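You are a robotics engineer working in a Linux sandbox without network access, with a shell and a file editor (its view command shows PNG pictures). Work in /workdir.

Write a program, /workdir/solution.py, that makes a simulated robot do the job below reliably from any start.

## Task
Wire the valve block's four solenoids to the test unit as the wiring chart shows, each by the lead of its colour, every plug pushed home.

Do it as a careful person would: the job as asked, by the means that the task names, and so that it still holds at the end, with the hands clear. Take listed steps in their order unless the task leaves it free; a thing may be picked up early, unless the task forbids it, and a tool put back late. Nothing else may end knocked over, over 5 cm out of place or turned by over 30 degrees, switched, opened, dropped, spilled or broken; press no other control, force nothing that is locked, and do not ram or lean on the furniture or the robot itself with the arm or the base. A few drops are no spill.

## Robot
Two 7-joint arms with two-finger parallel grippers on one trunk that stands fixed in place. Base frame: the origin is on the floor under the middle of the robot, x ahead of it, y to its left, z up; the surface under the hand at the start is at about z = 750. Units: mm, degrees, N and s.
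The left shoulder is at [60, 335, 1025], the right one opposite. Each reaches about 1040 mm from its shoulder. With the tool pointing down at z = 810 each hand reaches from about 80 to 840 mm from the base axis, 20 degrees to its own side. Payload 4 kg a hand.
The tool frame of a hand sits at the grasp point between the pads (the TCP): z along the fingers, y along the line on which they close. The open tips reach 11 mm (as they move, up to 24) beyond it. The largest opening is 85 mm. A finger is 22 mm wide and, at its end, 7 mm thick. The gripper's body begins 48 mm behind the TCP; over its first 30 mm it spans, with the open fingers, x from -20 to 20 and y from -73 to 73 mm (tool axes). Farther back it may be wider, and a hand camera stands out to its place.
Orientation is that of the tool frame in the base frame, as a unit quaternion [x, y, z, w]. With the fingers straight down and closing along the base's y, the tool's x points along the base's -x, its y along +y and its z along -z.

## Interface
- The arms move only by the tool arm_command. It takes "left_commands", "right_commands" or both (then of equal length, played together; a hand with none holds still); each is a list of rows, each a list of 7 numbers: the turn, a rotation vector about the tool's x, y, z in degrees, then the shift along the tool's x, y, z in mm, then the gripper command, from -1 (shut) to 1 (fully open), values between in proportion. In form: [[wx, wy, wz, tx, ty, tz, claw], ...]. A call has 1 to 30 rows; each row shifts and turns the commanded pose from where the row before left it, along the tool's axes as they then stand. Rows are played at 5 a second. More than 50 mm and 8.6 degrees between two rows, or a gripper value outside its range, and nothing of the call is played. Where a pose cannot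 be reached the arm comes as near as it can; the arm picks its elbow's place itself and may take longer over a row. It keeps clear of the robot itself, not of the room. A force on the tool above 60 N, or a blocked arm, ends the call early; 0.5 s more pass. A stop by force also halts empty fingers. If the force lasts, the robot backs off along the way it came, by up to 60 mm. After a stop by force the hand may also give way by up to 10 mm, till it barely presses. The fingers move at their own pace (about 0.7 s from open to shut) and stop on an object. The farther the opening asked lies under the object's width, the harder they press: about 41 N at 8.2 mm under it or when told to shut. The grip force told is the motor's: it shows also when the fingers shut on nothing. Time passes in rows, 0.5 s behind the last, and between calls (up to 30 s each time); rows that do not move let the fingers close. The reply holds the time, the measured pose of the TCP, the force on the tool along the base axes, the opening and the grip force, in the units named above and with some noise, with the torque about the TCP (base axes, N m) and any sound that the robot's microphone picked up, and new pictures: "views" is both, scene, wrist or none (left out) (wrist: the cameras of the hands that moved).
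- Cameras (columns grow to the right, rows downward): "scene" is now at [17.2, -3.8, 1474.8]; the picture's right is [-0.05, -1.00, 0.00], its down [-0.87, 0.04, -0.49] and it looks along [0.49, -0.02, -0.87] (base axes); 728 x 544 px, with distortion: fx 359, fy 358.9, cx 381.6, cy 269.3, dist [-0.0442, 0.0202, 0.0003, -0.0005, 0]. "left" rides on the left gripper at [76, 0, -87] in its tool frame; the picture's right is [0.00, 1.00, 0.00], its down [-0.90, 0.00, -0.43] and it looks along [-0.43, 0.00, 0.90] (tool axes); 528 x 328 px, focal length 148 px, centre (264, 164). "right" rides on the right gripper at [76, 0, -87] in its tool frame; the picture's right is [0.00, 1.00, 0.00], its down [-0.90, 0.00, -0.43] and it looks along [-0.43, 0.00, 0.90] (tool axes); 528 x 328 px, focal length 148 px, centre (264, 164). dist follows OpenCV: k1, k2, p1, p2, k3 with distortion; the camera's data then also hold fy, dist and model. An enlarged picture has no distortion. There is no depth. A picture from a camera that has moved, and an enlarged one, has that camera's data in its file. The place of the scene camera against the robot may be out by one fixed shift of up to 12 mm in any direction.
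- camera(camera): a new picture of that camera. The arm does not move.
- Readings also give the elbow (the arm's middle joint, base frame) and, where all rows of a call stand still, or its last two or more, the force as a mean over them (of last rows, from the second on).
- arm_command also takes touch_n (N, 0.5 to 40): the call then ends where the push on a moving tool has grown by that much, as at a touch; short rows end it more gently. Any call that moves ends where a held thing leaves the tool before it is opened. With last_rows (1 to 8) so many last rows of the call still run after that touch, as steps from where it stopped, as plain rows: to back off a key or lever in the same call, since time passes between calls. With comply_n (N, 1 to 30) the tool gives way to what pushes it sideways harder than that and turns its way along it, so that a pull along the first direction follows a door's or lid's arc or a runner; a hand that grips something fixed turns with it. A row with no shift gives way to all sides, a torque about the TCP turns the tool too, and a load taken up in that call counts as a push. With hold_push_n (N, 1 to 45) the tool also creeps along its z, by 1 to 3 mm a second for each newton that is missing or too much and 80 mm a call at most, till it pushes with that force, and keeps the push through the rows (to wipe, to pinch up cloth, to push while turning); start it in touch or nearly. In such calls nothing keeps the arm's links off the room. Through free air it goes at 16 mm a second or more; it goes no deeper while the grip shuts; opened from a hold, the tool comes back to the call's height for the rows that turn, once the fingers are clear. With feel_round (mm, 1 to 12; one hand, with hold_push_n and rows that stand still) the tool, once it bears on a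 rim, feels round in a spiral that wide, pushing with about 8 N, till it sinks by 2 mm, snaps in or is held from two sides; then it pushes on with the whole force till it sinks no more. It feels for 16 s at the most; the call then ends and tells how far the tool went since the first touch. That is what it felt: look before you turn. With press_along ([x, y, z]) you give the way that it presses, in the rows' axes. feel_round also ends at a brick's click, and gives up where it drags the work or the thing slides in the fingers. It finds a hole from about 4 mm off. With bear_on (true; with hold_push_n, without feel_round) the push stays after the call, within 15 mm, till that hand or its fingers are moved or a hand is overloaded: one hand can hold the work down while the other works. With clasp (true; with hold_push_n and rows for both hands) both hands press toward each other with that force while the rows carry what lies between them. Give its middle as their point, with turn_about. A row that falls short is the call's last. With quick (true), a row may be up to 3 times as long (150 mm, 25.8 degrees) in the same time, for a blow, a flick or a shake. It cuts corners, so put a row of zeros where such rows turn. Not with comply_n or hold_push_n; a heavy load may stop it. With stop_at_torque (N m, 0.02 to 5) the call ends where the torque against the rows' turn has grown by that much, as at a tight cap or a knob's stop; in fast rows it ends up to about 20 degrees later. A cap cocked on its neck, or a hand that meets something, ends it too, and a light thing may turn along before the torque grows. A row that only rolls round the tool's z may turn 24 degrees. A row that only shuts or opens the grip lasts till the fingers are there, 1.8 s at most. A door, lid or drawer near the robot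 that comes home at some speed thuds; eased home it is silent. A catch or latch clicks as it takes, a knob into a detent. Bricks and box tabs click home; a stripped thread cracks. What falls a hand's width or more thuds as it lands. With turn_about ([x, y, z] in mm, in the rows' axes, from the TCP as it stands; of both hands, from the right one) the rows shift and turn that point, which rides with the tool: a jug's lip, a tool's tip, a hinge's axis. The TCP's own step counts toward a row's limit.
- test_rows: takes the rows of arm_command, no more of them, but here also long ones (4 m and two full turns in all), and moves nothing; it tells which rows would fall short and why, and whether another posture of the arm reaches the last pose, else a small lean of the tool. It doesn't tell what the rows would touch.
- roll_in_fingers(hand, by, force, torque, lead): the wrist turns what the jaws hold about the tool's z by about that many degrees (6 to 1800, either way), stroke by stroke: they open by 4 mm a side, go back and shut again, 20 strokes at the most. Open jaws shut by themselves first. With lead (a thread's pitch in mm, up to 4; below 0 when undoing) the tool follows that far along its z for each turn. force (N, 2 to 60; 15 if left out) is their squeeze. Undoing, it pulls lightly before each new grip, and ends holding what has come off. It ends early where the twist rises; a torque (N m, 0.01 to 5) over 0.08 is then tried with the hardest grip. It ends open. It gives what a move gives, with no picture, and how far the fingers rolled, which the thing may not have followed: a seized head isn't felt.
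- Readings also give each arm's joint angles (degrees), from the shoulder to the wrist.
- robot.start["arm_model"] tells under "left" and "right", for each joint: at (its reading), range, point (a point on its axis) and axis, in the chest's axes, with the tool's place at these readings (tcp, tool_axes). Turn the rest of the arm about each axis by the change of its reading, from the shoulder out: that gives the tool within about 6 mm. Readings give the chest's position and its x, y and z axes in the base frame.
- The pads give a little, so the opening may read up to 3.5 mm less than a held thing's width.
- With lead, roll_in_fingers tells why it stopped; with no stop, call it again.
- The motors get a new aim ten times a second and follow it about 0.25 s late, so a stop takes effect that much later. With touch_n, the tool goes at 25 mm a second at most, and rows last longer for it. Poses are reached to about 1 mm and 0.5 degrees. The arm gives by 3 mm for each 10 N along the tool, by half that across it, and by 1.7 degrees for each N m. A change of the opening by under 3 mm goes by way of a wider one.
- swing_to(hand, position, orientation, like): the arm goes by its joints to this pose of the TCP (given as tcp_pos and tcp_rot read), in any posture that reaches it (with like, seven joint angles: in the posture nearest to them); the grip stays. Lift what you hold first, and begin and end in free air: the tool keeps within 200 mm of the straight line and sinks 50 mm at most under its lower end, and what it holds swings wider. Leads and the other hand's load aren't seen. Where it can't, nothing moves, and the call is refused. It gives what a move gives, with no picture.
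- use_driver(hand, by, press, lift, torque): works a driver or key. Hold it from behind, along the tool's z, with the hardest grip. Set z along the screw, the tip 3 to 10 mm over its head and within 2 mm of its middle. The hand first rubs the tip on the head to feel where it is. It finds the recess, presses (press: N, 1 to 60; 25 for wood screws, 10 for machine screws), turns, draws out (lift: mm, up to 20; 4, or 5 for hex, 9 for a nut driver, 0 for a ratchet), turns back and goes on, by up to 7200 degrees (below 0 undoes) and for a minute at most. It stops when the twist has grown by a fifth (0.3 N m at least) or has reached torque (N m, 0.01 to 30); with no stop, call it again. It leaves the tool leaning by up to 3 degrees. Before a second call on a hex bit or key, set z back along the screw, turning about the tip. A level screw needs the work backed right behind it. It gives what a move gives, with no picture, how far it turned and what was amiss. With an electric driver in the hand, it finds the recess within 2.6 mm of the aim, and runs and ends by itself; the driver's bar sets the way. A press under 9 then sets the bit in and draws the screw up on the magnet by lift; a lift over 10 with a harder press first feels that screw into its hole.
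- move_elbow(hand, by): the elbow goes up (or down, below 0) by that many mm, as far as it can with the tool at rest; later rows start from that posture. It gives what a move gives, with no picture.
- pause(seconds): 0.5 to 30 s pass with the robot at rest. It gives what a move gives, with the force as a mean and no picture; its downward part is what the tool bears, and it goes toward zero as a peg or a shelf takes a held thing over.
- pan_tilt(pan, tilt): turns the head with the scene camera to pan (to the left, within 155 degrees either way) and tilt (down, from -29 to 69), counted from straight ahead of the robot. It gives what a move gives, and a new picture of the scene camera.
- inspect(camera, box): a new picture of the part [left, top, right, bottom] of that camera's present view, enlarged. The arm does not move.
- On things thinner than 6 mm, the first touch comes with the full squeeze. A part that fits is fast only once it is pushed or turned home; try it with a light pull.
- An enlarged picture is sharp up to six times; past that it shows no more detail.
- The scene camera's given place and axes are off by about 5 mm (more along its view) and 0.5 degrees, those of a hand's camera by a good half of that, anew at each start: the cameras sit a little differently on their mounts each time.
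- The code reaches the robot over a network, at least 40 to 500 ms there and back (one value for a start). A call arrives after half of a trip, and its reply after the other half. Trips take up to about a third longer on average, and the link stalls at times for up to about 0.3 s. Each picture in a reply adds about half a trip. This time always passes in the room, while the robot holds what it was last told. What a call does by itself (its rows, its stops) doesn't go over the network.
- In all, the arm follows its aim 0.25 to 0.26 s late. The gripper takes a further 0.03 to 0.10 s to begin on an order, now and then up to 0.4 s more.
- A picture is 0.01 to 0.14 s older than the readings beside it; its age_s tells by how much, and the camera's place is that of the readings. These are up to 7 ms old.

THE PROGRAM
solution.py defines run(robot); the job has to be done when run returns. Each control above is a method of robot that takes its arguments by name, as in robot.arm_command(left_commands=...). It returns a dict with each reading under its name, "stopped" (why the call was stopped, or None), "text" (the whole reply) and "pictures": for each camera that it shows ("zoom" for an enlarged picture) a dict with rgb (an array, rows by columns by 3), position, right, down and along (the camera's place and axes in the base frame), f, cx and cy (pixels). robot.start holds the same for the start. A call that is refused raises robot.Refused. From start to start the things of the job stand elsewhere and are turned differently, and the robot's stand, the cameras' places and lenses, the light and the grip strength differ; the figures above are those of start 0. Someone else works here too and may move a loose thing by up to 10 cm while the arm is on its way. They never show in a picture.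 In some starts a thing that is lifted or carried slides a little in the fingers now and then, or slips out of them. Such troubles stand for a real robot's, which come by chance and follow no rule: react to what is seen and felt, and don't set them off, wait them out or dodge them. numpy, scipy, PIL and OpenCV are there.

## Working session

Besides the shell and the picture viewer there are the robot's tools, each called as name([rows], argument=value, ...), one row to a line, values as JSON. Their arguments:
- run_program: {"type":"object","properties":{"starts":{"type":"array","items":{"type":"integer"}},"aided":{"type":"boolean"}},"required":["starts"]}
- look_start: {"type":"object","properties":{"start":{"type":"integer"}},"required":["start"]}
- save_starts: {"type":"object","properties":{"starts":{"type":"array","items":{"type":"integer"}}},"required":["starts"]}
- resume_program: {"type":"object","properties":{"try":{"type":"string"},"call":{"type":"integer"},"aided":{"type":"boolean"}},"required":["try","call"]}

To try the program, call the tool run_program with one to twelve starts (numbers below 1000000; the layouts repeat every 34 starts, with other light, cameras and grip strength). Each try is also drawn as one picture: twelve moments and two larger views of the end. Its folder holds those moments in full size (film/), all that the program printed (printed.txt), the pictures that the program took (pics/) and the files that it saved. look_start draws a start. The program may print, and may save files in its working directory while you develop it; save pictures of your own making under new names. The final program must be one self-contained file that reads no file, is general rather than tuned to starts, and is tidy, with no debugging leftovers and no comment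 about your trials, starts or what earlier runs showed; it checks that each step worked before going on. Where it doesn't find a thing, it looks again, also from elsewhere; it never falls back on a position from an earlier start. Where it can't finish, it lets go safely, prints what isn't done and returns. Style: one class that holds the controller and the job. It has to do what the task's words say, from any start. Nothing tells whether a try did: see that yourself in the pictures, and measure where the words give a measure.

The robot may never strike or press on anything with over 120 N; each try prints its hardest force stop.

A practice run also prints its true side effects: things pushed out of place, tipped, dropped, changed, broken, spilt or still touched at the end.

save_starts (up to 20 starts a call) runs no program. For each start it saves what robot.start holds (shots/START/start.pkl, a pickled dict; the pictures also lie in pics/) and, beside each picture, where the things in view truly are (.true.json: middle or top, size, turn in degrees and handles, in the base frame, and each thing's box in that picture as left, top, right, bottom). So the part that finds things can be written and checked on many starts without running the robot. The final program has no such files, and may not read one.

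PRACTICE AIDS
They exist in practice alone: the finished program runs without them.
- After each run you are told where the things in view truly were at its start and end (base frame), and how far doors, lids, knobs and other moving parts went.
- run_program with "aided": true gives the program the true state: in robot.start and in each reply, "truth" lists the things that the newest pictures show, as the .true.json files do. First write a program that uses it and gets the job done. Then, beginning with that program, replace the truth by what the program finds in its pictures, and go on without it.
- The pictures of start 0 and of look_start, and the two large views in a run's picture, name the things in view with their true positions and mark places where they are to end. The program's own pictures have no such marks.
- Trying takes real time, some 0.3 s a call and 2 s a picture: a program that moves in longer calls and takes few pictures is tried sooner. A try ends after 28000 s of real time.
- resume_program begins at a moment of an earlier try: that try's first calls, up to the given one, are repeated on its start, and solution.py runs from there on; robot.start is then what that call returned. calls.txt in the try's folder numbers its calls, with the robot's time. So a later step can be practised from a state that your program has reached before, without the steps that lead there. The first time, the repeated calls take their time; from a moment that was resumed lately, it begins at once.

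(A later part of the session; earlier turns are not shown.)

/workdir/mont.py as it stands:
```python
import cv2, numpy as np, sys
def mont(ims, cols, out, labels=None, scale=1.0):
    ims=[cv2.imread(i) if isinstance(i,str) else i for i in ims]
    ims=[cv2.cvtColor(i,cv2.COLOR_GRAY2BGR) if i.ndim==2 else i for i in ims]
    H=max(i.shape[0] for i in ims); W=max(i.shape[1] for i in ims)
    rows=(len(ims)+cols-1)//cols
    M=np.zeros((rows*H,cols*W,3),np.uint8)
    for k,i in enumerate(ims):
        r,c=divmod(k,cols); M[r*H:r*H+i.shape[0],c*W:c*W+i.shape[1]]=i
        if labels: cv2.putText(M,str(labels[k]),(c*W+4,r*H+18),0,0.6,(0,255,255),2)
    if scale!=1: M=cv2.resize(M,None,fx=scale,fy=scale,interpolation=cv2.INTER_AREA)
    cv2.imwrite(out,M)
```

```bash
cd /workdir; sed -n 800,1170p main.py
```

```text
            if not over:
                if end in self.on_edge:
                    rolling = self.find_grasp(plug, unit, boxes, TO_ROLL[tries[self.roll_flat] % 2])
                else:
                    direct = self.find_grasp(plug, unit, boxes, BY_SIDES, end)
                anyhow = direct or self.find_grasp(plug, unit, boxes, BY_SIDES + BY_ENDS)
        exposed = self.under_loops(plug[:2]) > 0
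        hemmed_in = (any(not self.loose_ends(colour) for colour in over)
                     or not self.find_grasp(plug, unit, self.fixtures(), BY_SIDES, end))
        if rolling:
            steps.append((-2.5, self.roll_flat, rolling))
        if direct:
            steps.append((self.harm(plan, lead, unit) - exposed, self.plug_in, direct))
        if anyhow and (not direct or exposed or tries[self.plug_in] or self.blocked_by(plug, self.wired())):
            steps.append((-2.0 if hemmed_in else -0.35 if exposed else 2.0 if direct else 1.0, self.lay_aside, anyhow))
        if not anyhow or tries[self.pick] > 1 or tries[self.lay_aside] and not direct:
            steps.append((-0.6 if hemmed_in else 3.0, self.draw_out, ()))
        return [(cost + 1.2 * tries[action], action, more) for cost, action, more in steps if tries[action] < 8]

    def spot_for(self, plan, lead, unit, hand, grasp):
        """[x, y, yaw] nearby where the hand can lay the plug so that it is easy to take up again."""
        plug, boxes = lead.plugs[unit], self.obstacles(plan, lead)
        course = lead.line[::1 - 2 * unit]
        places = plug[:2] + np.mgrid[-160:161:10, -160:161:10].reshape(2, -1).T
        way = places - course[min(40, len(course) - 1)]
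        spots = np.c_[places, np.degrees(np.arctan2(way[:, 1], way[:, 0]))]
        stretch = np.linalg.norm(places - course[-1], axis=1) - np.linalg.norm(course[0] - course[-1])
        score = (self.ease(plan, lead, unit, spots, boxes) - 0.1 * np.linalg.norm(places - plug[:2], axis=1)
                 - 0.1 * np.maximum(stretch, 0) - 0.1 * np.maximum(170 - np.linalg.norm(way, axis=1), 0)
                 + 5 * np.minimum(self.room_for(hand, grasp, spots, boxes) - 8, 0)
                 + np.minimum(self.room_for(hand, BY_SIDES[0], spots, self.wired()) - 12, 0)
                 - 0.3 * self.under_loops(places) - 4 * (self.under_loops(places) > 0))
        if len(self.loose_ends(lead.colour)) == 1:
            score -= np.maximum(np.linalg.norm(places - course[-1], axis=1) - 0.85 * LEAD_LENGTH, 0)
        return spots[score.argmax()]

    @staticmethod
    def drag(chains, held, step):
        """Moves the held link of each chain by its step; the other links follow where they are pulled."""
        chains[np.arange(len(chains)), held] += step
        links = range(chains.shape[1])
        for link, leader in [*zip(links[1:], links), *zip(links[-2::-1], links[::-1])]:
            offset = chains[:, link] - chains[:, leader]
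            excess = np.maximum(1 - 5.05 / np.maximum(np.hypot(*offset.T), 1e-6), 0)
            chains[:, link] -= offset * (excess * ((link - held) * (link - leader) > 0))[:, None]

    def plan_pull(self, plan, lead, unit):
        """(hand, grasp, [x, y, yaw], shift): where to pinch the cable and how to pull so that the plug comes free."""
        line, pinches = lead.line, []
        boxes, solid = self.obstacles(plan, lead), self.obstacles(plan, lead, 15)
        for link in range(9, len(line) - 9, 3):
            spot = np.r_[line[link], np.degrees(np.arctan2(*(line[link + 2] - line[link - 2])[::-1]))]
            pinches += [(hand, grasp, link, spot) for hand in HANDS[::1 if spot[1] > 0 else -1] for grasp in BY_CABLE
                        if self.room_for(hand, grasp, spot[None], solid)[0] > 6][:1]
        angles = np.radians(np.arange(0, 360, 15))
        steps, best = 5 * np.c_[np.cos(angles), np.sin(angles)], (-np.inf,)
        held = np.repeat([link for _, _, link, _ in pinches], len(steps)).astype(int)
        chains, results = np.tile(line, (len(held), 1, 1)), []
        for count in range(1, 57):
            self.drag(chains, held, np.tile(steps, (len(pinches), 1)))
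            if count % 4 == 0:
                results.append(chains[:, [[0, 6], [-1, -7]]].reshape(-1, len(steps), 2, 2, 2))
        shifts = 4 * np.arange(1, len(results) + 1)[:, None, None] * steps
        for (hand, grasp, _, spot), ends in zip(pinches, np.swapaxes(results, 0, 1)):
            spots = np.c_[spot[:2] + shifts.reshape(-1, 2), np.full(shifts.size // 2, spot[2])]
            middles = np.c_[spots[:, :2], np.full(len(spots), self.table)]
            possible = (self.room_for(hand, grasp, spots, solid) > 4) & (self.sample(plan, plan['bench'], middles) > 0.5)
            possible = np.logical_and.accumulate(possible.reshape(shifts.shape[:2])).ravel()
            score = -0.02 * np.linalg.norm(shifts, axis=2).ravel() - sum(
                cost * bool(self.cables_near(plan, lead, spot, half))
                for cost, half in ((12, (15, 18)), (40, (13, 10)), (30, (11, 5))))
            score -= 25 * sum(np.linalg.norm(spot[:2] - earlier) < 30 for earlier in self.pinched[lead.colour, unit])
            for end, (places, inner) in enumerate(ends.reshape(-1, 2, 2, 2).transpose(1, 2, 0, 3)):
                moved = np.linalg.norm(places - line[-end], axis=1)
                possible &= moved > 35 if end == unit else (moved < 1) | (end in self.loose_ends(lead.colour))
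                if end in self.loose_ends(lead.colour) and possible.any():
                    plugs = np.c_[places, np.degrees(np.arctan2(*(places - inner).T[::-1]))][possible]
                    ease, moved = self.ease(plan, lead, end, plugs, boxes), moved[possible]
                    score[possible] += (np.where(ease > 3, 35 + ease - 0.06 * moved, ease + 0.05 * moved)
                                        * (1 if end == unit else 0.3))
            k = np.argmax(np.where(possible, score, -np.inf))
            if possible[k] and score[k] > best[0]:
                best = score[k], hand, grasp, spot, np.r_[shifts.reshape(-1, 2)[k], 0]
        return best[1:] or None

    # -------------------------------------------------------------------- the job

    def look_down(self, hand, spot, grasp, aside=0.0):
        """Opens the hand for a grasp and looks at the spot from above, the wrist well out from the shoulder."""
        self.claw[hand] = grasp.jaws / 42.6 - 1
        axes = self.hand_axes(spot[2] + grasp.spin)
        place = np.r_[spot[:2], self.table + 245] - axes @ EYE
        outward = (place - SHOULDER[hand]) * [1, 1, 0]
        place += outward * (np.clip(np.linalg.norm(outward), 230, 660) / np.linalg.norm(outward) - 1)
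        self.go(hand, place + aside * axes[:, 1], axes, within=10)
        return self.look(hand, self.around(np.r_[spot[:2], self.table], [50, 50, 0], axes))

    def descend(self, hand, place, axes):
        """Lowers the open hand onto a pose; False if it cannot get within a few mm of it."""
        if not (self.go(hand, place + UP * 110, axes) and self.go(hand, place + UP * 22, axes, within=1, touch_n=5)):
            return False
        self.go(hand, place, axes, within=0.7, touch_n=4)
        return self.pose(hand)[0][2] < place[2] + 4

    def find_cable(self, plan, lead, hand, grasp, spot):
        """The point of the cable that the plan shows at the spot, by a look from either side: it may hang in the air."""
        along, across, _ = self.turn('z', spot[2]).T
        ray = plan['position'] - np.r_[spot[:2], self.table + 2]
        rise, aside = np.mgrid[-2:60, -10:10.1:0.5].reshape(2, -1, 1)
        points = plan['position'] + ray * (rise / ray[2] - 1) + aside * across
        shows = 1
        for side in (35, -35):
            pic = self.look_down(hand, spot, grasp, side)
            shows *= self.sample(pic, self.colour_masks(pic)[lead.colour],
                                 points[:, None] + np.outer((-4, 0, 4), along)).mean(1)
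        return np.average(points, 0, shows) if shows.sum() > 10 else None

    def draw_out(self, plan, lead, unit):
        """Pinches the cable and pulls the plug away from what keeps the hand off it."""
        pull = self.plan_pull(plan, lead, unit)
        if pull is None:
            return
        hand, grasp, spot, way = pull
        self.pinched[lead.colour, unit].append(spot[:2])
        point = self.find_cable(plan, lead, hand, grasp, spot)
        if point is not None:
            spot, rise = np.r_[point[:2], spot[2]][None], max(point[2] - self.table - 7, 0)
            grasp = grasp._replace(gap=grasp.gap + rise)
            (place,), (axes,) = self.grasp_poses(spot, grasp)
            if self.room_for(hand, grasp, spot, self.boxes())[0] > 2 and self.descend(hand, place + UP * 5, axes):
                self.shift(hand, -UP * 10, step=2, touch_n=3)
                self.shift(hand, UP * 0.8)
                self.grip(hand, 0)
                self.shift(hand, UP * (LIFT + rise), touch_n=5)
                self.shift(hand, way, touch_n=5)
                self.shift(hand, -UP * (LIFT + 2 * rise - 8), touch_n=4)
        self.park(hand)

    def plug_close_up(self, pic, plan, lead, unit):
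        """The plug's [x, y, yaw] in a hand's picture; None unless it lies there uncovered, on its own cable."""
        masks, plug = self.colour_masks(pic), lead.plugs[unit]
        near = [seen for colour in dict.fromkeys((lead.colour, 'white')) for _, seen in self.plugs_in(pic, masks, colour)
                if np.linalg.norm(seen[:2] - plug[:2]) < 12]
        turned = (near[0][2] - plug[2] + 90) % 180 - 90 if near else 90
        if abs(turned) > 25:
            return None
        plug = np.r_[near[0][:2], plug[2] + turned]
        tails = {colour: self.faces_away(pic, masks[colour], plug) for colour in COLOURS}
        over = self.cables_over(pic, masks, plan, lead, plug)
        self.covered.update((lead.colour, unit, colour) for colour in over)
        return None if over or tails[lead.colour] < max(tails.values()) - 0.6 else plug

    def pick(self, plan, lead, unit, hand, grasp):
        """Takes hold of a lying plug; gives its middle and axes in the tool frame, or None."""
        tries = self.tries[lead.colour, unit]
        tries[self.pick] += 1
        plug = self.plug_close_up(self.look_down(hand, lead.plugs[unit], grasp), plan, lead, unit)
        if plug is None:
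            return None
        if self.cables_near(plan, lead, plug, (18, 28)):
            grasp = grasp._replace(gap=max(grasp.gap, 5.5))
        (place,), (axes,) = self.grasp_poses(plug[None], grasp)
        if not self.descend(hand, place, axes):
            return None
        width = 2 * PLUG[0 if grasp.spin else 1]
        self.grip(hand, width - 2)
        if self.opening(hand) > width + 3:
            self.grip(hand, grasp.jaws)
            return None
        self.grip(hand, 0)
        if not -3 < self.opening(hand) - width < 1.3:
            return None
        if not grasp.spin:
            flat = self.opening(hand) > PLUG[1] + PLUG[2]
            (self.on_edge.discard if flat else self.on_edge.add)((lead.colour, unit))
        tries[self.pick] = 0
        place, axes = self.pose(hand)
        middle = axes.T @ (np.r_[plug[:2], self.table + PLUG[2]] - place) * [1, 0, 1]
        return middle, self.hand_axes(grasp.spin, np.degrees(np.arcsin(-axes[2, 0]))).T

    def holding(self, hand):
        return self.claw[hand] == -1 and self.opening(hand) > 2 * PLUG[2] - 2

    @staticmethod
    def pose_for(hold, middle, axes):
        """The hand's pose that puts the plug it holds at that middle with those axes."""
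        tool = axes @ hold[1].T
        return middle - tool @ hold[0], tool

    def lay_down(self, hand, hold, spot, lift):
        """Takes the held plug to a spot at that height and lowers it onto the bench."""
        (middle,), (axes,) = self.lying(spot[None])
        place, tool = self.pose_for(hold, middle, axes)
        self.shift(hand, UP * (place[2] + lift - self.pose(hand)[0][2]), touch_n=5)
        if self.holding(hand):
            self.move({hand: (place + UP * lift, tool)}, touch_n=5)
        if self.holding(hand):
            self.shift(hand, UP * (place[2] + 0.5 - self.pose(hand)[0][2]), touch_n=3)

    def lay_aside(self, plan, lead, unit, hand, grasp):
        """Moves a plug to where it can be taken up properly and is in no other plug's way."""
        spot = self.spot_for(plan, lead, unit, hand, grasp)
        hold = self.pick(plan, lead, unit, hand, grasp)
        if hold:
            self.lay_down(hand, hold, spot, LIFT)
        self.park(hand)

    def roll_flat(self, plan, lead, unit, hand, grasp):
        """Takes a plug that lies on its narrow side by its ends, and sets it down rolled onto a broad one."""
        rolled = grasp._replace(lean=-grasp.lean)
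        spot = self.spot_for(plan, lead, unit, hand, rolled)
        hold = self.pick(plan, lead, unit, hand, grasp)
        if hold:
            self.lay_down(hand, (hold[0], self.hand_axes(rolled.spin, rolled.lean).T), spot, LIFT)
            self.on_edge.discard((lead.colour, unit))
        self.park(hand)

    def look_at_held(self, hand, hold):
        place, axes = self.pose(hand)
        return self.look(hand, self.around(place + axes @ hold[0], [26, 26, 12], axes))

    def lift_out(self, plan, lead, unit, hand, hold):
        """Lifts the held plug over the other leads; sets it back if one of them comes along on top of it."""
        place, axes = self.pose(hand)
        if not self.go(hand, place + UP * 55, axes, within=5, touch_n=6):
            return False
        over = self.cables_near(plan, lead, lead.plugs[unit], (26, 18))
        if over:
            pic, (now, tool) = self.look_at_held(hand, hold), self.pose(hand)
            top = now + (hold[0] + np.mgrid[-10:11, -7:8, 8:9].reshape(3, -1).T @ hold[1].T) @ tool.T
            masks = self.colour_masks(pic)
            over = [colour for colour in over if 0.08 < self.sample(pic, masks[colour], top).mean() < 0.5]
        if over:
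            self.covered.update((lead.colour, unit, colour) for colour in over)
            self.go(hand, place + UP, axes, touch_n=3)
            self.grip(hand, BY_SIDES[0].jaws)
        return not over

    def carry(self, hand, hold, home, frame):
        """Takes the lifted plug to a place in front of its socket."""
        place, axes = self.pose(hand)
        back = frame[:, 0] * min((home - place) @ frame[:, 0] - 60, 0)
        return ((not back.any() or self.go(hand, place + back, axes, within=5, touch_n=6))
                and self.go(hand, *self.pose_for(hold, home + frame @ [-40, 0, 25], frame), within=5, touch_n=6))

    def push(self, hand, frame, **options):
        """Presses the held plug toward the socket; True if it clicked."""
        clicks = self.heard.count('snap')
        self.play({hand: np.zeros((10, 6))}, hold_push_n=20,
                  press_along=[float(v) for v in self.pose(hand)[1].T @ frame[:, 0]], **options)
        return self.heard.count('snap') > clicks

    def hold_seen(self, hand, hold):
        """The hold as the hand's camera shows it, by the plug's three cross edges, and how far the nose dips."""
        pic, (place, axes) = self.look_at_held(hand, hold), self.pose(hand)
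        shade = cv2.GaussianBlur(np.log(pic['rgb'].astype(np.float32) + 15), (0, 0), sigmaX=3, sigmaY=1.2)
        tries = np.mgrid[-7:7.1:0.3, -6:6.1:0.3, -20:21].reshape(3, -1).T  # forward, up, dip
        middles, frames = hold[0] + tries[:, :2] @ hold[1].T[::2], hold[1] @ self.turn('y', tries[:, 2])
        scores = -0.01 * np.sum(tries[:, :2] ** 2, 1)
        for x, z in ((-12.5, -7.9), (-12.5, 7.9), (12.5, 7.9)):
            edge = np.maximum(-np.sign(x) * np.gradient(shade, axis=0), 0).mean(2)
            scores += np.sqrt(np.min([self.sample(pic, edge, place + (middles + frames @ [x, y, z]) @ axes.T)
                                      for y in (-6.3, 6.3)], 0))
        best = scores.argmax()
        frame = hold[1] @ self.turn('y', max(tries[best, 2], -5))  # the hand has no room to stand steeper
        nose = middles[best] + frames[best] @ [PLUG[0] + NOSE, 0, 0]
        return (nose - frame @ [PLUG[0] + NOSE, 0, 0], frame), tries[best, 2]

    def insert(self, hand, hold, home, frame):
        """Pushes the held plug into its socket; True once it has clicked home."""
        for attempt in range(3):
            seen, dip = self.hold_seen(hand, hold)
            aim = seen if attempt == 1 or dip > 4 else hold
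            if not (self.go(hand, *self.pose_for(aim, home - frame[:, 0] * 24, frame), touch_n=6)
                    and self.go(hand, *self.pose_for(aim, home - frame[:, 0] * (NOSE + 3.5), frame), within=0.5)):
                return False
            if self.push(hand, frame, feel_round=4 + 2 * attempt):
                return True
            self.shift(hand, -frame[:, 0] * 16, step=4)
            if not self.holding(hand):
                return False
        return False

    def plug_in(self, plan, lead, unit, hand, grasp):
        home, frame = self.home(lead.colour, unit)
        hold = self.pick(plan, lead, unit, hand, grasp)
        if (lead.colour, unit) in self.on_edge:
            hold = None
        if (hold and self.lift_out(plan, lead, unit, hand, hold) and self.carry(hand, hold, home, frame)
                and self.insert(hand, hold, home, frame)):
            self.seated.add((lead.colour, unit))
            self.tries[lead.colour, unit].clear()
        elif hold and self.holding(hand):
            self.shift(hand, -frame[:, 0] * 15, touch_n=5)
            self.lay_down(hand, hold, self.spot_for(plan, lead, unit, hand, grasp), 55)
        self.park(hand)

    def press_home(self, colour, unit, out):
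        """Takes hold of a plug that seems to stand out of its socket and pushes it in again."""
        hand, grasp = self.hands_for(unit)[0], BY_SIDES[0]
        home, frame = self.home(colour, unit)
        axes = frame @ self.hand_axes(0, grasp.lean)
        place = home - frame[:, 0] * (out + 1 + grasp.back) - axes[:, 2] * (TIP - 3)
        self.claw[hand] = grasp.jaws / 42.6 - 1
        if self.go(hand, place + UP * 150, axes) and self.descend(hand, place, axes):
            self.grip(hand, 0)
            if not self.holding(hand):
                self.seated.remove((colour, unit))
            elif not self.push(hand, frame):
                self.leeway[colour, unit] = np.clip(out + 1, 0.5, 4)
        self.park(hand)

    def secure(self, outs):
        """Presses home the plugs that were seen or heard to come loose; False if there were none."""
        pops, self.heard = self.heard.count('pop'), ''
        for_now = 2.0 * any(self.loose_ends(colour) for colour in COLOURS)
        seen = {end for end, out in outs.items() if out is None or out > self.leeway[end] + for_now}
        doubtful = sorted(self.seated & seen if len(seen) >= pops else self.seated)
        for end in doubtful:
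            self.tries[end][self.press_home] += 1
            if end in seen and self.tries[end][self.press_home] > 4:
                self.seated.remove(end)
            else:
                self.press_home(*end, outs[end])
        return bool(doubtful)

    def wire(self):
        """Looks at the bench anew before each step, and takes the one that disturbs least."""
        for _ in range(MOST_STEPS):
            plan = self.survey()
            if self.secure(plan['out']):
                continue
            steps = [(cost, action, lead, unit, more) for lead in plan['leads'] for unit in self.loose_ends(lead.colour)
                     for cost, action, more in self.steps_for(plan, lead, unit)]
            if not steps:
                return
            _, action, lead, unit, more = min(steps, key=lambda step: step[0])
            self.tries[lead.colour, unit][action] += 1
            self.covered = {seen for seen in self.covered if lead.colour not in seen}
            action(plan, lead, unit, *more)
        raise self.Stuck('too many steps were needed')

    def withdraw(self):
        """Sets down whatever a hand still holds and takes both hands clear."""
        for hand in HANDS:
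            with contextlib.suppress(self.robot.Refused):
                if self.claw[hand] == -1:
                    self.shift(hand, -UP * 90, touch_n=3)
                self.park(hand)

    def run(self):
        try:
            self.views.update(self.robot.start['pictures'])
            for hand in HANDS:
                self.unwind(hand)
            self.find_units()
            self.read_chart()
            self.wire()
        except (self.Stuck, self.robot.Refused, ValueError, IndexError, cv2.error) as trouble:
            print(f'Stopped: {trouble}')
            self.withdraw()
        for colour, unit in itertools.product(COLOURS, (0, 1)):
            if (colour, unit) not in self.seated:
                print(f'Not done: the {colour} lead is not plugged into the {UNITS[unit]}.')


def run(robot):
    Wiring(robot).run()
```

```bash
cd /workdir; cat dbg.py; cat resume.py; cat story.py; cat sheet.py; ls runs/023_start107 | head -80
```

```text
import pickle, traceback, time as _time


class Debug(Wiring):
    def __init__(self, robot):
        super().__init__(robot)
        self.f = open('log.txt', 'w'); self.n = 0; self.calls = 0; self.truth = None; self.ctx = ''; self.low = 9999; self.story = []
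        outer = self

        class Proxy:
            start = robot.start
            Refused = robot.Refused
            def __getattr__(s, name):
                def call(**kw):
                    r = getattr(robot, name)(**kw)
                    outer.calls += 1
                    if r.get('truth'): outer.truth = r['truth']
                    if name != 'inspect' and name != 'pan_tilt':
                        h = kw.get('hand') or ('left' if 'left_commands' in kw else 'right')
                        outer.low = min(outer.low, r['left_elbow'][2], r['right_elbow'][2])
                        extra = [l for l in r['text'].split('\n') if l and not l.startswith(('left', 'right', 'chest', 'head', 'time', 'stopped'))]
                        opts = ' '.join(f'{k[:5]}{v}' for k, v in kw.items() if k in ('touch_n', 'feel_round', 'hold_push_n'))
                        outer.log(f"   #{outer.calls} t{r['time']:.0f} {name[:5]} {h[0]} {opts} {list(map(float, r[h + '_tcp_pos']))} F{list(map(float, r[h + '_ft_force']))} o{r[h + '_opening']} j{[round(v) for v in r[h + '_joint angles']]} e{r[h + '_elbow'][2]:.0f}", (r['stopped'] or '').split(';')[0].split('): ')[-1], str(extra)[:200] if extra else '')
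                        if 'pop' in str(r.get('heard')): outer.story.append('POP')
                        if 'thud' in str(r.get('heard')): outer.story.append('THUD')
                        if 'left the tool' in str(r['stopped']): outer.story.append('LOST')
                    return r
                return call
        self.robot = Proxy()

    def log(self, *a):
        print(*a, file=self.f, flush=True)

    def look(self, camera, points):
        pic = super().look(camera, points)
        self.n += 1
        name = f'p{self.n:03d}_{camera}{self.ctx}'
        pickle.dump(dict(pic, truth=self.truth, pose={h: self.pose(h) for h in HANDS}, units=self.units, table=self.table, seated=set(self.seated), chart=self.chart), open(name + '.pkl', 'wb'))
        self.log('   pic', name)
        return pic

    def unwind(self, hand):
        if self.units: self.log('UNWIND')
        super().unwind(hand)

    def withdraw(self):
        traceback.print_exc(file=self.f); super().withdraw()

    def find_units(self):
        super().find_units()
        self.log('UNITS', [(m.round(2).tolist(), round(float(np.degrees(np.arctan2(a[1, 0], a[0, 0]))), 2)) for m, a in self.units], {k: v.round(2).tolist() for k, v in self.mount.items()})

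    def survey(self):
        self.ctx = '_survey'
        plan = super().survey()
        self.ctx = ''
        im = np.zeros(plan['covered'].shape + (3,), np.uint8)
        im[plan['masks']['mat'] > .5] = (30, 60, 30); im[plan['covered']] = (80, 80, 80)
        for c, bgr in zip(COLOURS, ((0, 0, 255), (0, 255, 255), (255, 80, 0), (255, 255, 255))): im[plan['masks'][c] > .5] = bgr
        for L in plan['leads']:
            cv2.polylines(im, [self.project(plan, np.c_[L.line, np.full(len(L.line), self.table + 2)]).astype(np.int32)], False, (255, 0, 255))
            for p in L.plugs:
                if p is not None:
                    m, a = self.lying(p[None]); q = self.project(plan, [m[0], m[0] + a[0][:, 0] * 35]).astype(int)
                    cv2.arrowedLine(im, tuple(map(int, q[0])), tuple(map(int, q[1])), (0, 255, 0), 1)
        cv2.imwrite(f'plan{self.n:03d}.png', im[60:520, 180:940])
        self.log(f'SURVEY #{self.calls} plan{self.n:03d}', ' | '.join(f"{L.colour} L{5 * len(L.line)} " + ' '.join('-' if p is None else str(p.round().astype(int).tolist()) for p in L.plugs) for L in plan['leads']), 'out', [None if v is None else round(v) for v in plan['out'].values()])
        return plan

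    def steps_for(self, plan, lead, unit):
        r = super().steps_for(plan, lead, unit)
        self.log('  opt', lead.colour, unit, [(round(float(c), 1), a.__name__[:4]) for c, a, m in r])
        return r

    def plan_pull(self, plan, lead, unit):
        r = super().plan_pull(plan, lead, unit)
        self.log('PULL', lead.colour, unit, r and (r[0], r[1].spin, r[2].round().tolist(), r[3].round().tolist()))
        return r

    def spot_for(self, *a):
        r = super().spot_for(*a); self.log('SPOT', r.round()); return r

    def draw_out(self, plan, lead, unit):
        self.story.append(f'draw-{lead.colour[0]}{unit}'); super().draw_out(plan, lead, unit)

    def lay_aside(self, plan, lead, unit, hand, grasp):
        self.story.append(f'aside-{lead.colour[0]}{unit}' + 'E' * (grasp.spin != 0)); self.log('ASIDE'); super().lay_aside(plan, lead, unit, hand, grasp)

    def roll_flat(self, plan, lead, unit, hand, grasp):
        self.story.append(f'roll-{lead.colour[0]}{unit}'); self.log('ROLL'); super().roll_flat(plan, lead, unit, hand, grasp)

    def plug_in(self, plan, lead, unit, hand, grasp):
        self.story.append(f'{lead.colour[0]}{unit}' + (f'@{grasp.lean}' if grasp.lean != 14 else '')); super().plug_in(plan, lead, unit, hand, grasp)

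    def press_home(self, colour, unit, out):
        self.story.append(f'press-{colour[0]}{unit}'); self.log('PRESS', colour, unit, out); super().press_home(colour, unit, out)

    def hold_seen(self, hand, hold):
        place, axes = self.pose(hand)
        self.ctx = '_carried'
        r = super().hold_seen(hand, hold)
        self.ctx = ''
        T = [t for t in self.truth or [] if t['name'] == self.colour + ' plug']
        seen = f"seen {(hold[1].T @ (r[0][0] - hold[0])).round(1)} dip {r[1]}"
        if T:
            t = min(T, key=lambda t: np.linalg.norm(t['centre'] - place))
            self.log('INHAND carried', hold[0].round(1), f"true-belief(plug axes) {(hold[1].T @ (axes.T @ (t['centre'] - place) - hold[0])).round(1)} tilt {t['tilt']} yaw {t['yaw']}", seen)
        else: self.log('INHAND', seen)
        if r[1] > 4 or r[1] < -8: self.story.append(f'dip{r[1]:.0f}')
        return r

    def pick(self, plan, lead, unit, hand, grasp):
        self.colour = lead.colour
        self.log('PICK', hand, lead.colour, unit, lead.plugs[unit].round(1), tuple(map(float, grasp)))
        self.ctx = '_pick'
        r = super().pick(plan, lead, unit, hand, grasp)
        self.ctx = ''
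        if not r: self.log('PICK FAILED'); self.story.append(f'!pick({self.opening(hand):.0f})')
        return r

    def lift_out(self, *a):
        self.ctx = '_lifted'
        r = super().lift_out(*a)
        self.ctx = ''
        if not r: self.log('LIFT FAILED', self.covered); self.story.append('!lift')
        return r

    def find_cable(self, *a):
        r = super().find_cable(*a)
        self.log('CABLE', None if r is None else r.round(1))
        self.story.append('(none)' if r is None else f'(h{r[2] - self.table:.0f})')
        return r

    def carry(self, hand, hold, home, frame):
        r = super().carry(hand, hold, home, frame)
        if not r: self.log('CARRY FAILED'); self.story.append('!carry')
        return r

    def insert(self, hand, hold, home, frame):
        r = super().insert(hand, hold, home, frame)
        place, axes = self.pose(hand)
        self.log('INSERT', r, 'off', (frame.T @ (place + axes @ hold[0] - home)).round(1))
        if not r: self.story.append('!insert')
        return r


def run(robot):
    d = Debug(robot)
    try:
        d.run()
    except Exception:
        traceback.print_exc(file=d.f); d.f.flush()
        print(traceback.format_exc()[-600:])
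    print('seated', len(d.seated), 'elbow', d.low, ' '.join(d.story))
import sys,re,pickle,glob,ast
run,call=sys.argv[1],int(sys.argv[2])
T=open(f'runs/{run}/log.txt').read()
n=re.search(rf'SURVEY #{call} plan(\d+)',T)[1]
mount=re.search(r"UNITS .* (\{.*\})",T)[1]
p=pickle.load(open(f'runs/{run}/p{n}_scene_survey.pkl','rb'))
tail=f'''
_run0 = Debug.run
def _resumed(self):
    self.units = [(np.array(m), np.array(a)) for m, a in {[(m.tolist(),a.tolist()) for m,a in p['units']]}]
    self.table, self.seated, self.chart = {float(p['table'])}, set({sorted(p['seated'])}), {p['chart']}
    self.mount = {{k: np.array(v) for k, v in {mount}.items()}}
    self.views.update(self.robot.arm_command(left_commands=[[0] * 6 + [0]], right_commands=[[0] * 6 + [0]], views='both')['pictures'])
    self.claw = dict.fromkeys(HANDS, 0.0)
    self.play({{h: np.zeros((1, 6)) for h in HANDS}})
    self.wire()
Debug.run = _resumed
'''
open('solution.py','w').write(open('main.py').read()+open('dbg.py').read()+tail)
import sys,glob,cv2
from mont import mont
D=sys.argv[1]; fs=sorted(glob.glob(D+'/plan*.png'))
if len(sys.argv)>2: fs=fs[int(sys.argv[2]):int(sys.argv[3])]
mont(fs,4,'v/b.png',[f[-11:-4] for f in fs],0.62)
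import sys, glob, pickle, cv2, numpy as np
from mont import mont
def sheet(files,cols=3,scale=1.0,out='v/b.png'):
    ims=[];lab=[]
    for f in files:
        if f.endswith('.pkl'): ims.append(pickle.load(open(f,'rb'))['rgb'][...,::-1].copy())
        else: ims.append(cv2.imread(f))
        lab.append(f.split('/')[-2][-7:]+' '+f.split('/')[-1][:-4])
    H=min(i.shape[0] for i in ims)
    ims=[cv2.resize(i,(int(i.shape[1]*H/i.shape[0]),H),interpolation=cv2.INTER_AREA) for i in ims]
    mont(ims,cols,out,lab,scale)
if __name__=='__main__':
    D=sys.argv[1]; fs=[]
    for n in sys.argv[4:]:
        fs+=sorted(glob.glob(f'{D}/p{int(n):03d}_*.pkl')) if n.isdigit() else sorted(glob.glob(f'{D}/{n}'))
    sheet(fs,int(sys.argv[2]),float(sys.argv[3]))
calls.txt
film
film.png
log.txt
p001_scene.pkl
p002_scene.pkl
p003_left.pkl
p004_right.pkl
p005_left.pkl
p006_right.pkl
p007_left.pkl
p008_right.pkl
p009_left.pkl
p010_right.pkl
p011_left.pkl
p012_right.pkl
p013_scene.pkl
p014_scene_survey.pkl
p015_scene_survey.pkl
p016_left_pick.pkl
p017_scene_survey.pkl
p018_scene_survey.pkl
p019_right_pick.pkl
p020_scene_survey.pkl
p021_scene_survey.pkl
p022_left_pick.pkl
p023_scene_survey.pkl
p024_scene_survey.pkl
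p025_left_pick.pkl
p026_scene_survey.pkl
p027_scene_survey.pkl
p028_scene_survey.pkl
p029_scene_survey.pkl
p030_right_pick.pkl
p031_scene_survey.pkl
p032_scene_survey.pkl
p033_left_pick.pkl
p034_scene_survey.pkl
p035_scene_survey.pkl
p036_left_pick.pkl
p037_left_carried.pkl
p038_scene_survey.pkl
p039_scene_survey.pkl
p040_left_pick.pkl
p041_left_lifted.pkl
p042_left_carried.pkl
p043_scene_survey.pkl
p044_scene_survey.pkl
p045_left_pick.pkl
p046_left_carried.pkl
p047_scene_survey.pkl
p048_scene_survey.pkl
p049_right_pick.pkl
p050_right_carried.pkl
p051_scene_survey.pkl
p052_scene_survey.pkl
p053_left_pick.pkl
p054_left_carried.pkl
p055_scene_survey.pkl
p056_scene_survey.pkl
p057_right_pick.pkl
p058_right_carried.pkl
p059_scene_survey.pkl
p060_scene_survey.pkl
p061_right_pick.pkl
p062_right_carried.pkl
p063_scene_survey.pkl
p064_scene_survey.pkl
p065_right_pick.pkl
p066_right_carried.pkl
p067_scene_survey.pkl
p068_scene_survey.pkl
pics
plan015.png
plan018.png
plan021.png
plan024.png
plan027.png
plan029.png
plan032.png
```

```bash
cd /workdir; grep -n -A16 '^ROLL' runs/023_start107/log.txt | cut -c1-210 | head -60; python sheet.py runs/023_start107 4 0.6 16 19 22 25 30 33 36 40
```

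```text
29:ROLL
30-SPOT [378. 107.  17.]
31-PICK left red 0 [238.3 257.   89.3] (90.0, 35.0, 0.0, 7.8, 36.0)
32-   #28 t46 arm_c l  [242.0, 196.0, 908.5] F[-0.4, -0.1, -0.8] o35.7 j[11, 2, -26, 135, 1, 43, -37] e1443  
33-   pic p016_left_pick
34-   #30 t48 arm_c l  [258.6, 258.4, 893.2] F[-0.7, -0.2, 0.5] o35.7 j[0, 29, -15, 115, -1, 71, -14] e1394  
35-   #31 t49 arm_c l  [257.2, 253.9, 893.3] F[0.1, 0.7, 0.4] o35.7 j[0, 29, -16, 115, -1, 71, -15] e1395  
36-   #32 t53 arm_c l touch5 [255.9, 255.0, 805.8] F[-0.3, 0.7, -0.7] o35.7 j[2, 40, -13, 119, 1, 56, -15] e1347  
37-   #33 t54 arm_c l touch5 [258.1, 254.9, 804.8] F[-0.3, 0.5, 0.0] o35.7 j[2, 40, -13, 118, 1, 56, -15] e1348  
38-   #34 t56 arm_c l touch5 [257.1, 256.1, 805.9] F[0.6, -0.3, 0.3] o35.7 j[2, 40, -14, 119, 1, 56, -14] e1347  
39-   #35 t57 arm_c l touch5 [257.3, 255.1, 804.5] F[0.3, -0.4, 0.0] o35.7 j[2, 40, -13, 119, 1, 56, -15] e1345  
40-   #36 t58 arm_c l touch4 [256.5, 255.3, 783.4] F[0.0, -0.2, 0.3] o35.7 j[3, 44, -13, 119, 1, 52, -15] e1332  
41-   #37 t59 arm_c l  [256.4, 255.4, 783.6] F[-0.7, 0.7, 1.4] o26.1 j[2, 44, -13, 119, 1, 53, -15] e1330  
42-   #38 t60 arm_c l  [256.8, 254.6, 783.5] F[-0.4, -0.4, -0.1] o26.1 j[2, 44, -13, 119, 1, 53, -14] e1330  
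43-   #39 t62 arm_c l touch5 [257.1, 254.6, 808.9] F[-0.4, -0.7, 0.0] o26.1 j[2, 40, -14, 118, 1, 57, -14] e1345  
44-   #40 t70 arm_c l touch5 [372.9, 125.2, 809.8] F[0.0, 1.0, 0.4] o26.1 j[-23, 42, -42, 140, 27, -10, 39] e1337  
45-   #41 t72 arm_c l touch3 [371.8, 126.3, 787.2] F[-0.1, 0.3, 2.4] o26.1 j[-19, 46, -37, 140, 27, -16, 41] e1318 the force on the tool changed by as much as was asked 
--
54:ROLL
55-SPOT [ 271. -199. -137.]
56-PICK right yellow 1 [ 341.4 -339.2  -83.8] (90.0, -35.0, 0.0, 7.8, 36.0)
57-   #48 t89 arm_c r  [416.1, -331.3, 908.2] F[0.0, -0.3, 0.4] o36.4 j[-20, 19, -26, 114, 11, 49, 175] e1425  
58-   pic p019_right_pick
59-   #50 t91 arm_c r  [359.6, -336.8, 892.9] F[-0.5, -1.3, -0.1] o36.4 j[-19, 41, -33, 97, 17, 84, 166] e1344  
60-   #51 t96 arm_c r touch5 [356.7, -335.8, 804.7] F[1.1, 0.1, 0.5] o36.4 j[-19, 52, -34, 100, 23, 74, 160] e1290  
61-   #52 t97 arm_c r touch5 [359.0, -337.2, 805.8] F[0.2, 0.4, -0.7] o36.4 j[-20, 51, -34, 100, 23, 74, 160] e1292  
62-   #53 t98 arm_c r touch4 [358.2, -336.5, 782.0] F[0.6, 0.7, 0.6] o36.4 j[-19, 54, -32, 100, 25, 71, 159] e1279  
63-   #54 t100 arm_c r touch4 [359.2, -338.4, 783.6] F[-0.4, -0.6, 0.5] o36.4 j[-19, 54, -33, 100, 25, 71, 160] e1279  
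64-   #55 t100 arm_c r touch4 [359.0, -337.0, 783.4] F[0.3, 0.0, 0.0] o36.4 j[-19, 54, -33, 100, 25, 71, 160] e1277  
65-   #56 t102 arm_c r  [358.3, -337.3, 783.6] F[0.3, -0.4, -0.2] o26.4 j[-19, 54, -32, 100, 25, 72, 159] e1273  
66-   #57 t103 arm_c r  [358.4, -337.3, 783.7] F[-0.9, 0.0, -0.5] o25.8 j[-19, 54, -32, 100, 25, 72, 159] e1273  
67-   #58 t105 arm_c r touch5 [357.7, -338.0, 808.9] F[0.2, 0.6, -0.6] o25.8 j[-20, 51, -34, 100, 23, 74, 160] e1293  
68-   #59 t113 arm_c r touch5 [259.9, -185.8, 808.8] F[0.8, 0.3, -0.4] o25.8 j[94, 36, 27, 138, 33, 30, 32] e1363  
69-   #60 t115 arm_c r touch3 [259.7, -185.8, 786.2] F[0.6, -0.5, 1.5] o25.8 j[94, 41, 27, 138, 34, 25, 30] e1342 the force on the tool changed by as much as was asked 
70-   #61 t116 arm_c r  [259.7, -185.8, 786.2] F[-0.2, -0.9, 0.0] o35.9 j[94, 41, 27, 138, 34, 25, 30] e1342  
--
78:ROLL
79-SPOT [472. 205.  52.]
80-PICK left blue 0 [332.4 235.2  94.5] (90.0, 35.0, 0.0, 7.8, 36.0)
81-   #67 t135 arm_c l  [263.5, 226.1, 909.6] F[-0.6, -0.1, 0.2] o35.8 j[2, 2, -25, 134, 1, 44, -33] e1445  
82-   pic p022_left_pick
83-   #69 t137 arm_c l  [349.9, 236.3, 891.1] F[0.6, 0.1, 0.3] o35.8 j[-3, 38, -18, 98, -1, 79, -21] e1358  
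84-   #70 t141 arm_c l touch5 [350.0, 234.4, 804.2] F[-1.0, -0.9, -0.3] o35.8 j[-1, 47, -16, 101, 1, 67, -20] e1313  
85-   #71 t142 arm_c l touch5 [351.2, 235.0, 806.0] F[-0.3, 0.6, 0.1] o35.8 j[-2, 47, -17, 100, 1, 67, -20] e1313  
86-   #72 t144 arm_c l touch4 [350.7, 235.8, 782.8] F[-0.9, -0.1, 0.5] o35.8 j[-1, 50, -16, 101, 2, 64, -20] e1297  
87-   #73 t145 arm_c l  [350.8, 235.9, 783.0] F[-0.5, 0.4, 1.0] o26.1 j[-1, 50, -16, 101, 2, 64, -20] e1297  
88-   #74 t146 arm_c l  [350.8, 235.9, 783.0] F[-0.4, 0.6, 0.6] o26.1 j[-1, 50, -16, 101, 2, 64, -20] e1297  
89-   #75 t148 arm_c l touch5 [351.6, 236.0, 809.2] F[1.2, -1.1, 0.3] o26.1 j[-1, 46, -16, 100, 1, 68, -20] e1317  
90-   #76 t151 arm_c l touch5 [404.7, 226.9, 810.2] F[0.4, -0.1, -0.4] o0.0 j[-5, 32, -22, 120, 9, 31, -6] e1385 the held thing left the tool 
91-   #77 t152 arm_c l  [404.9, 226.6, 810.0] F[0.0, -0.4, 0.1] o9.9 j[-5, 32, -22, 120, 9, 31, -6] e1380  
92-   #78 t154 arm_c l  [408.6, 236.4, 899.0] F[0.0, -1.0, -0.4] o9.9 j[-11, 22, -26, 113, 4, 48, 0] e1417  
93-   #79 t157 arm_c l  [401.3, 499.4, 1080.1] F[-0.4, 0.0, -0.8] o9.9 j[-57, 13, -38, 88, 8, 82, 128] e1436  
94-UNWIND
--
99:ROLL
100-SPOT [480. 225.  54.]
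101-PICK left blue 0 [369.9 235.4  80.9] (90.0, 35.0, 0.0, 7.8, 36.0)
102-   #83 t166 arm_c l  [296.1, 248.1, 906.8] F[-0.4, -0.3, 0.3] o36.1 j[14, 5, -6, 132, 1, 44, -12] e1444  
103-   pic p025_left_pick
104-   #85 t169 arm_c l  [387.7, 230.1, 893.5] F[1.1, -0.6, -1.0] o36.1 j[12, 41, -4, 88, -1, 86, -6] e1346  
```

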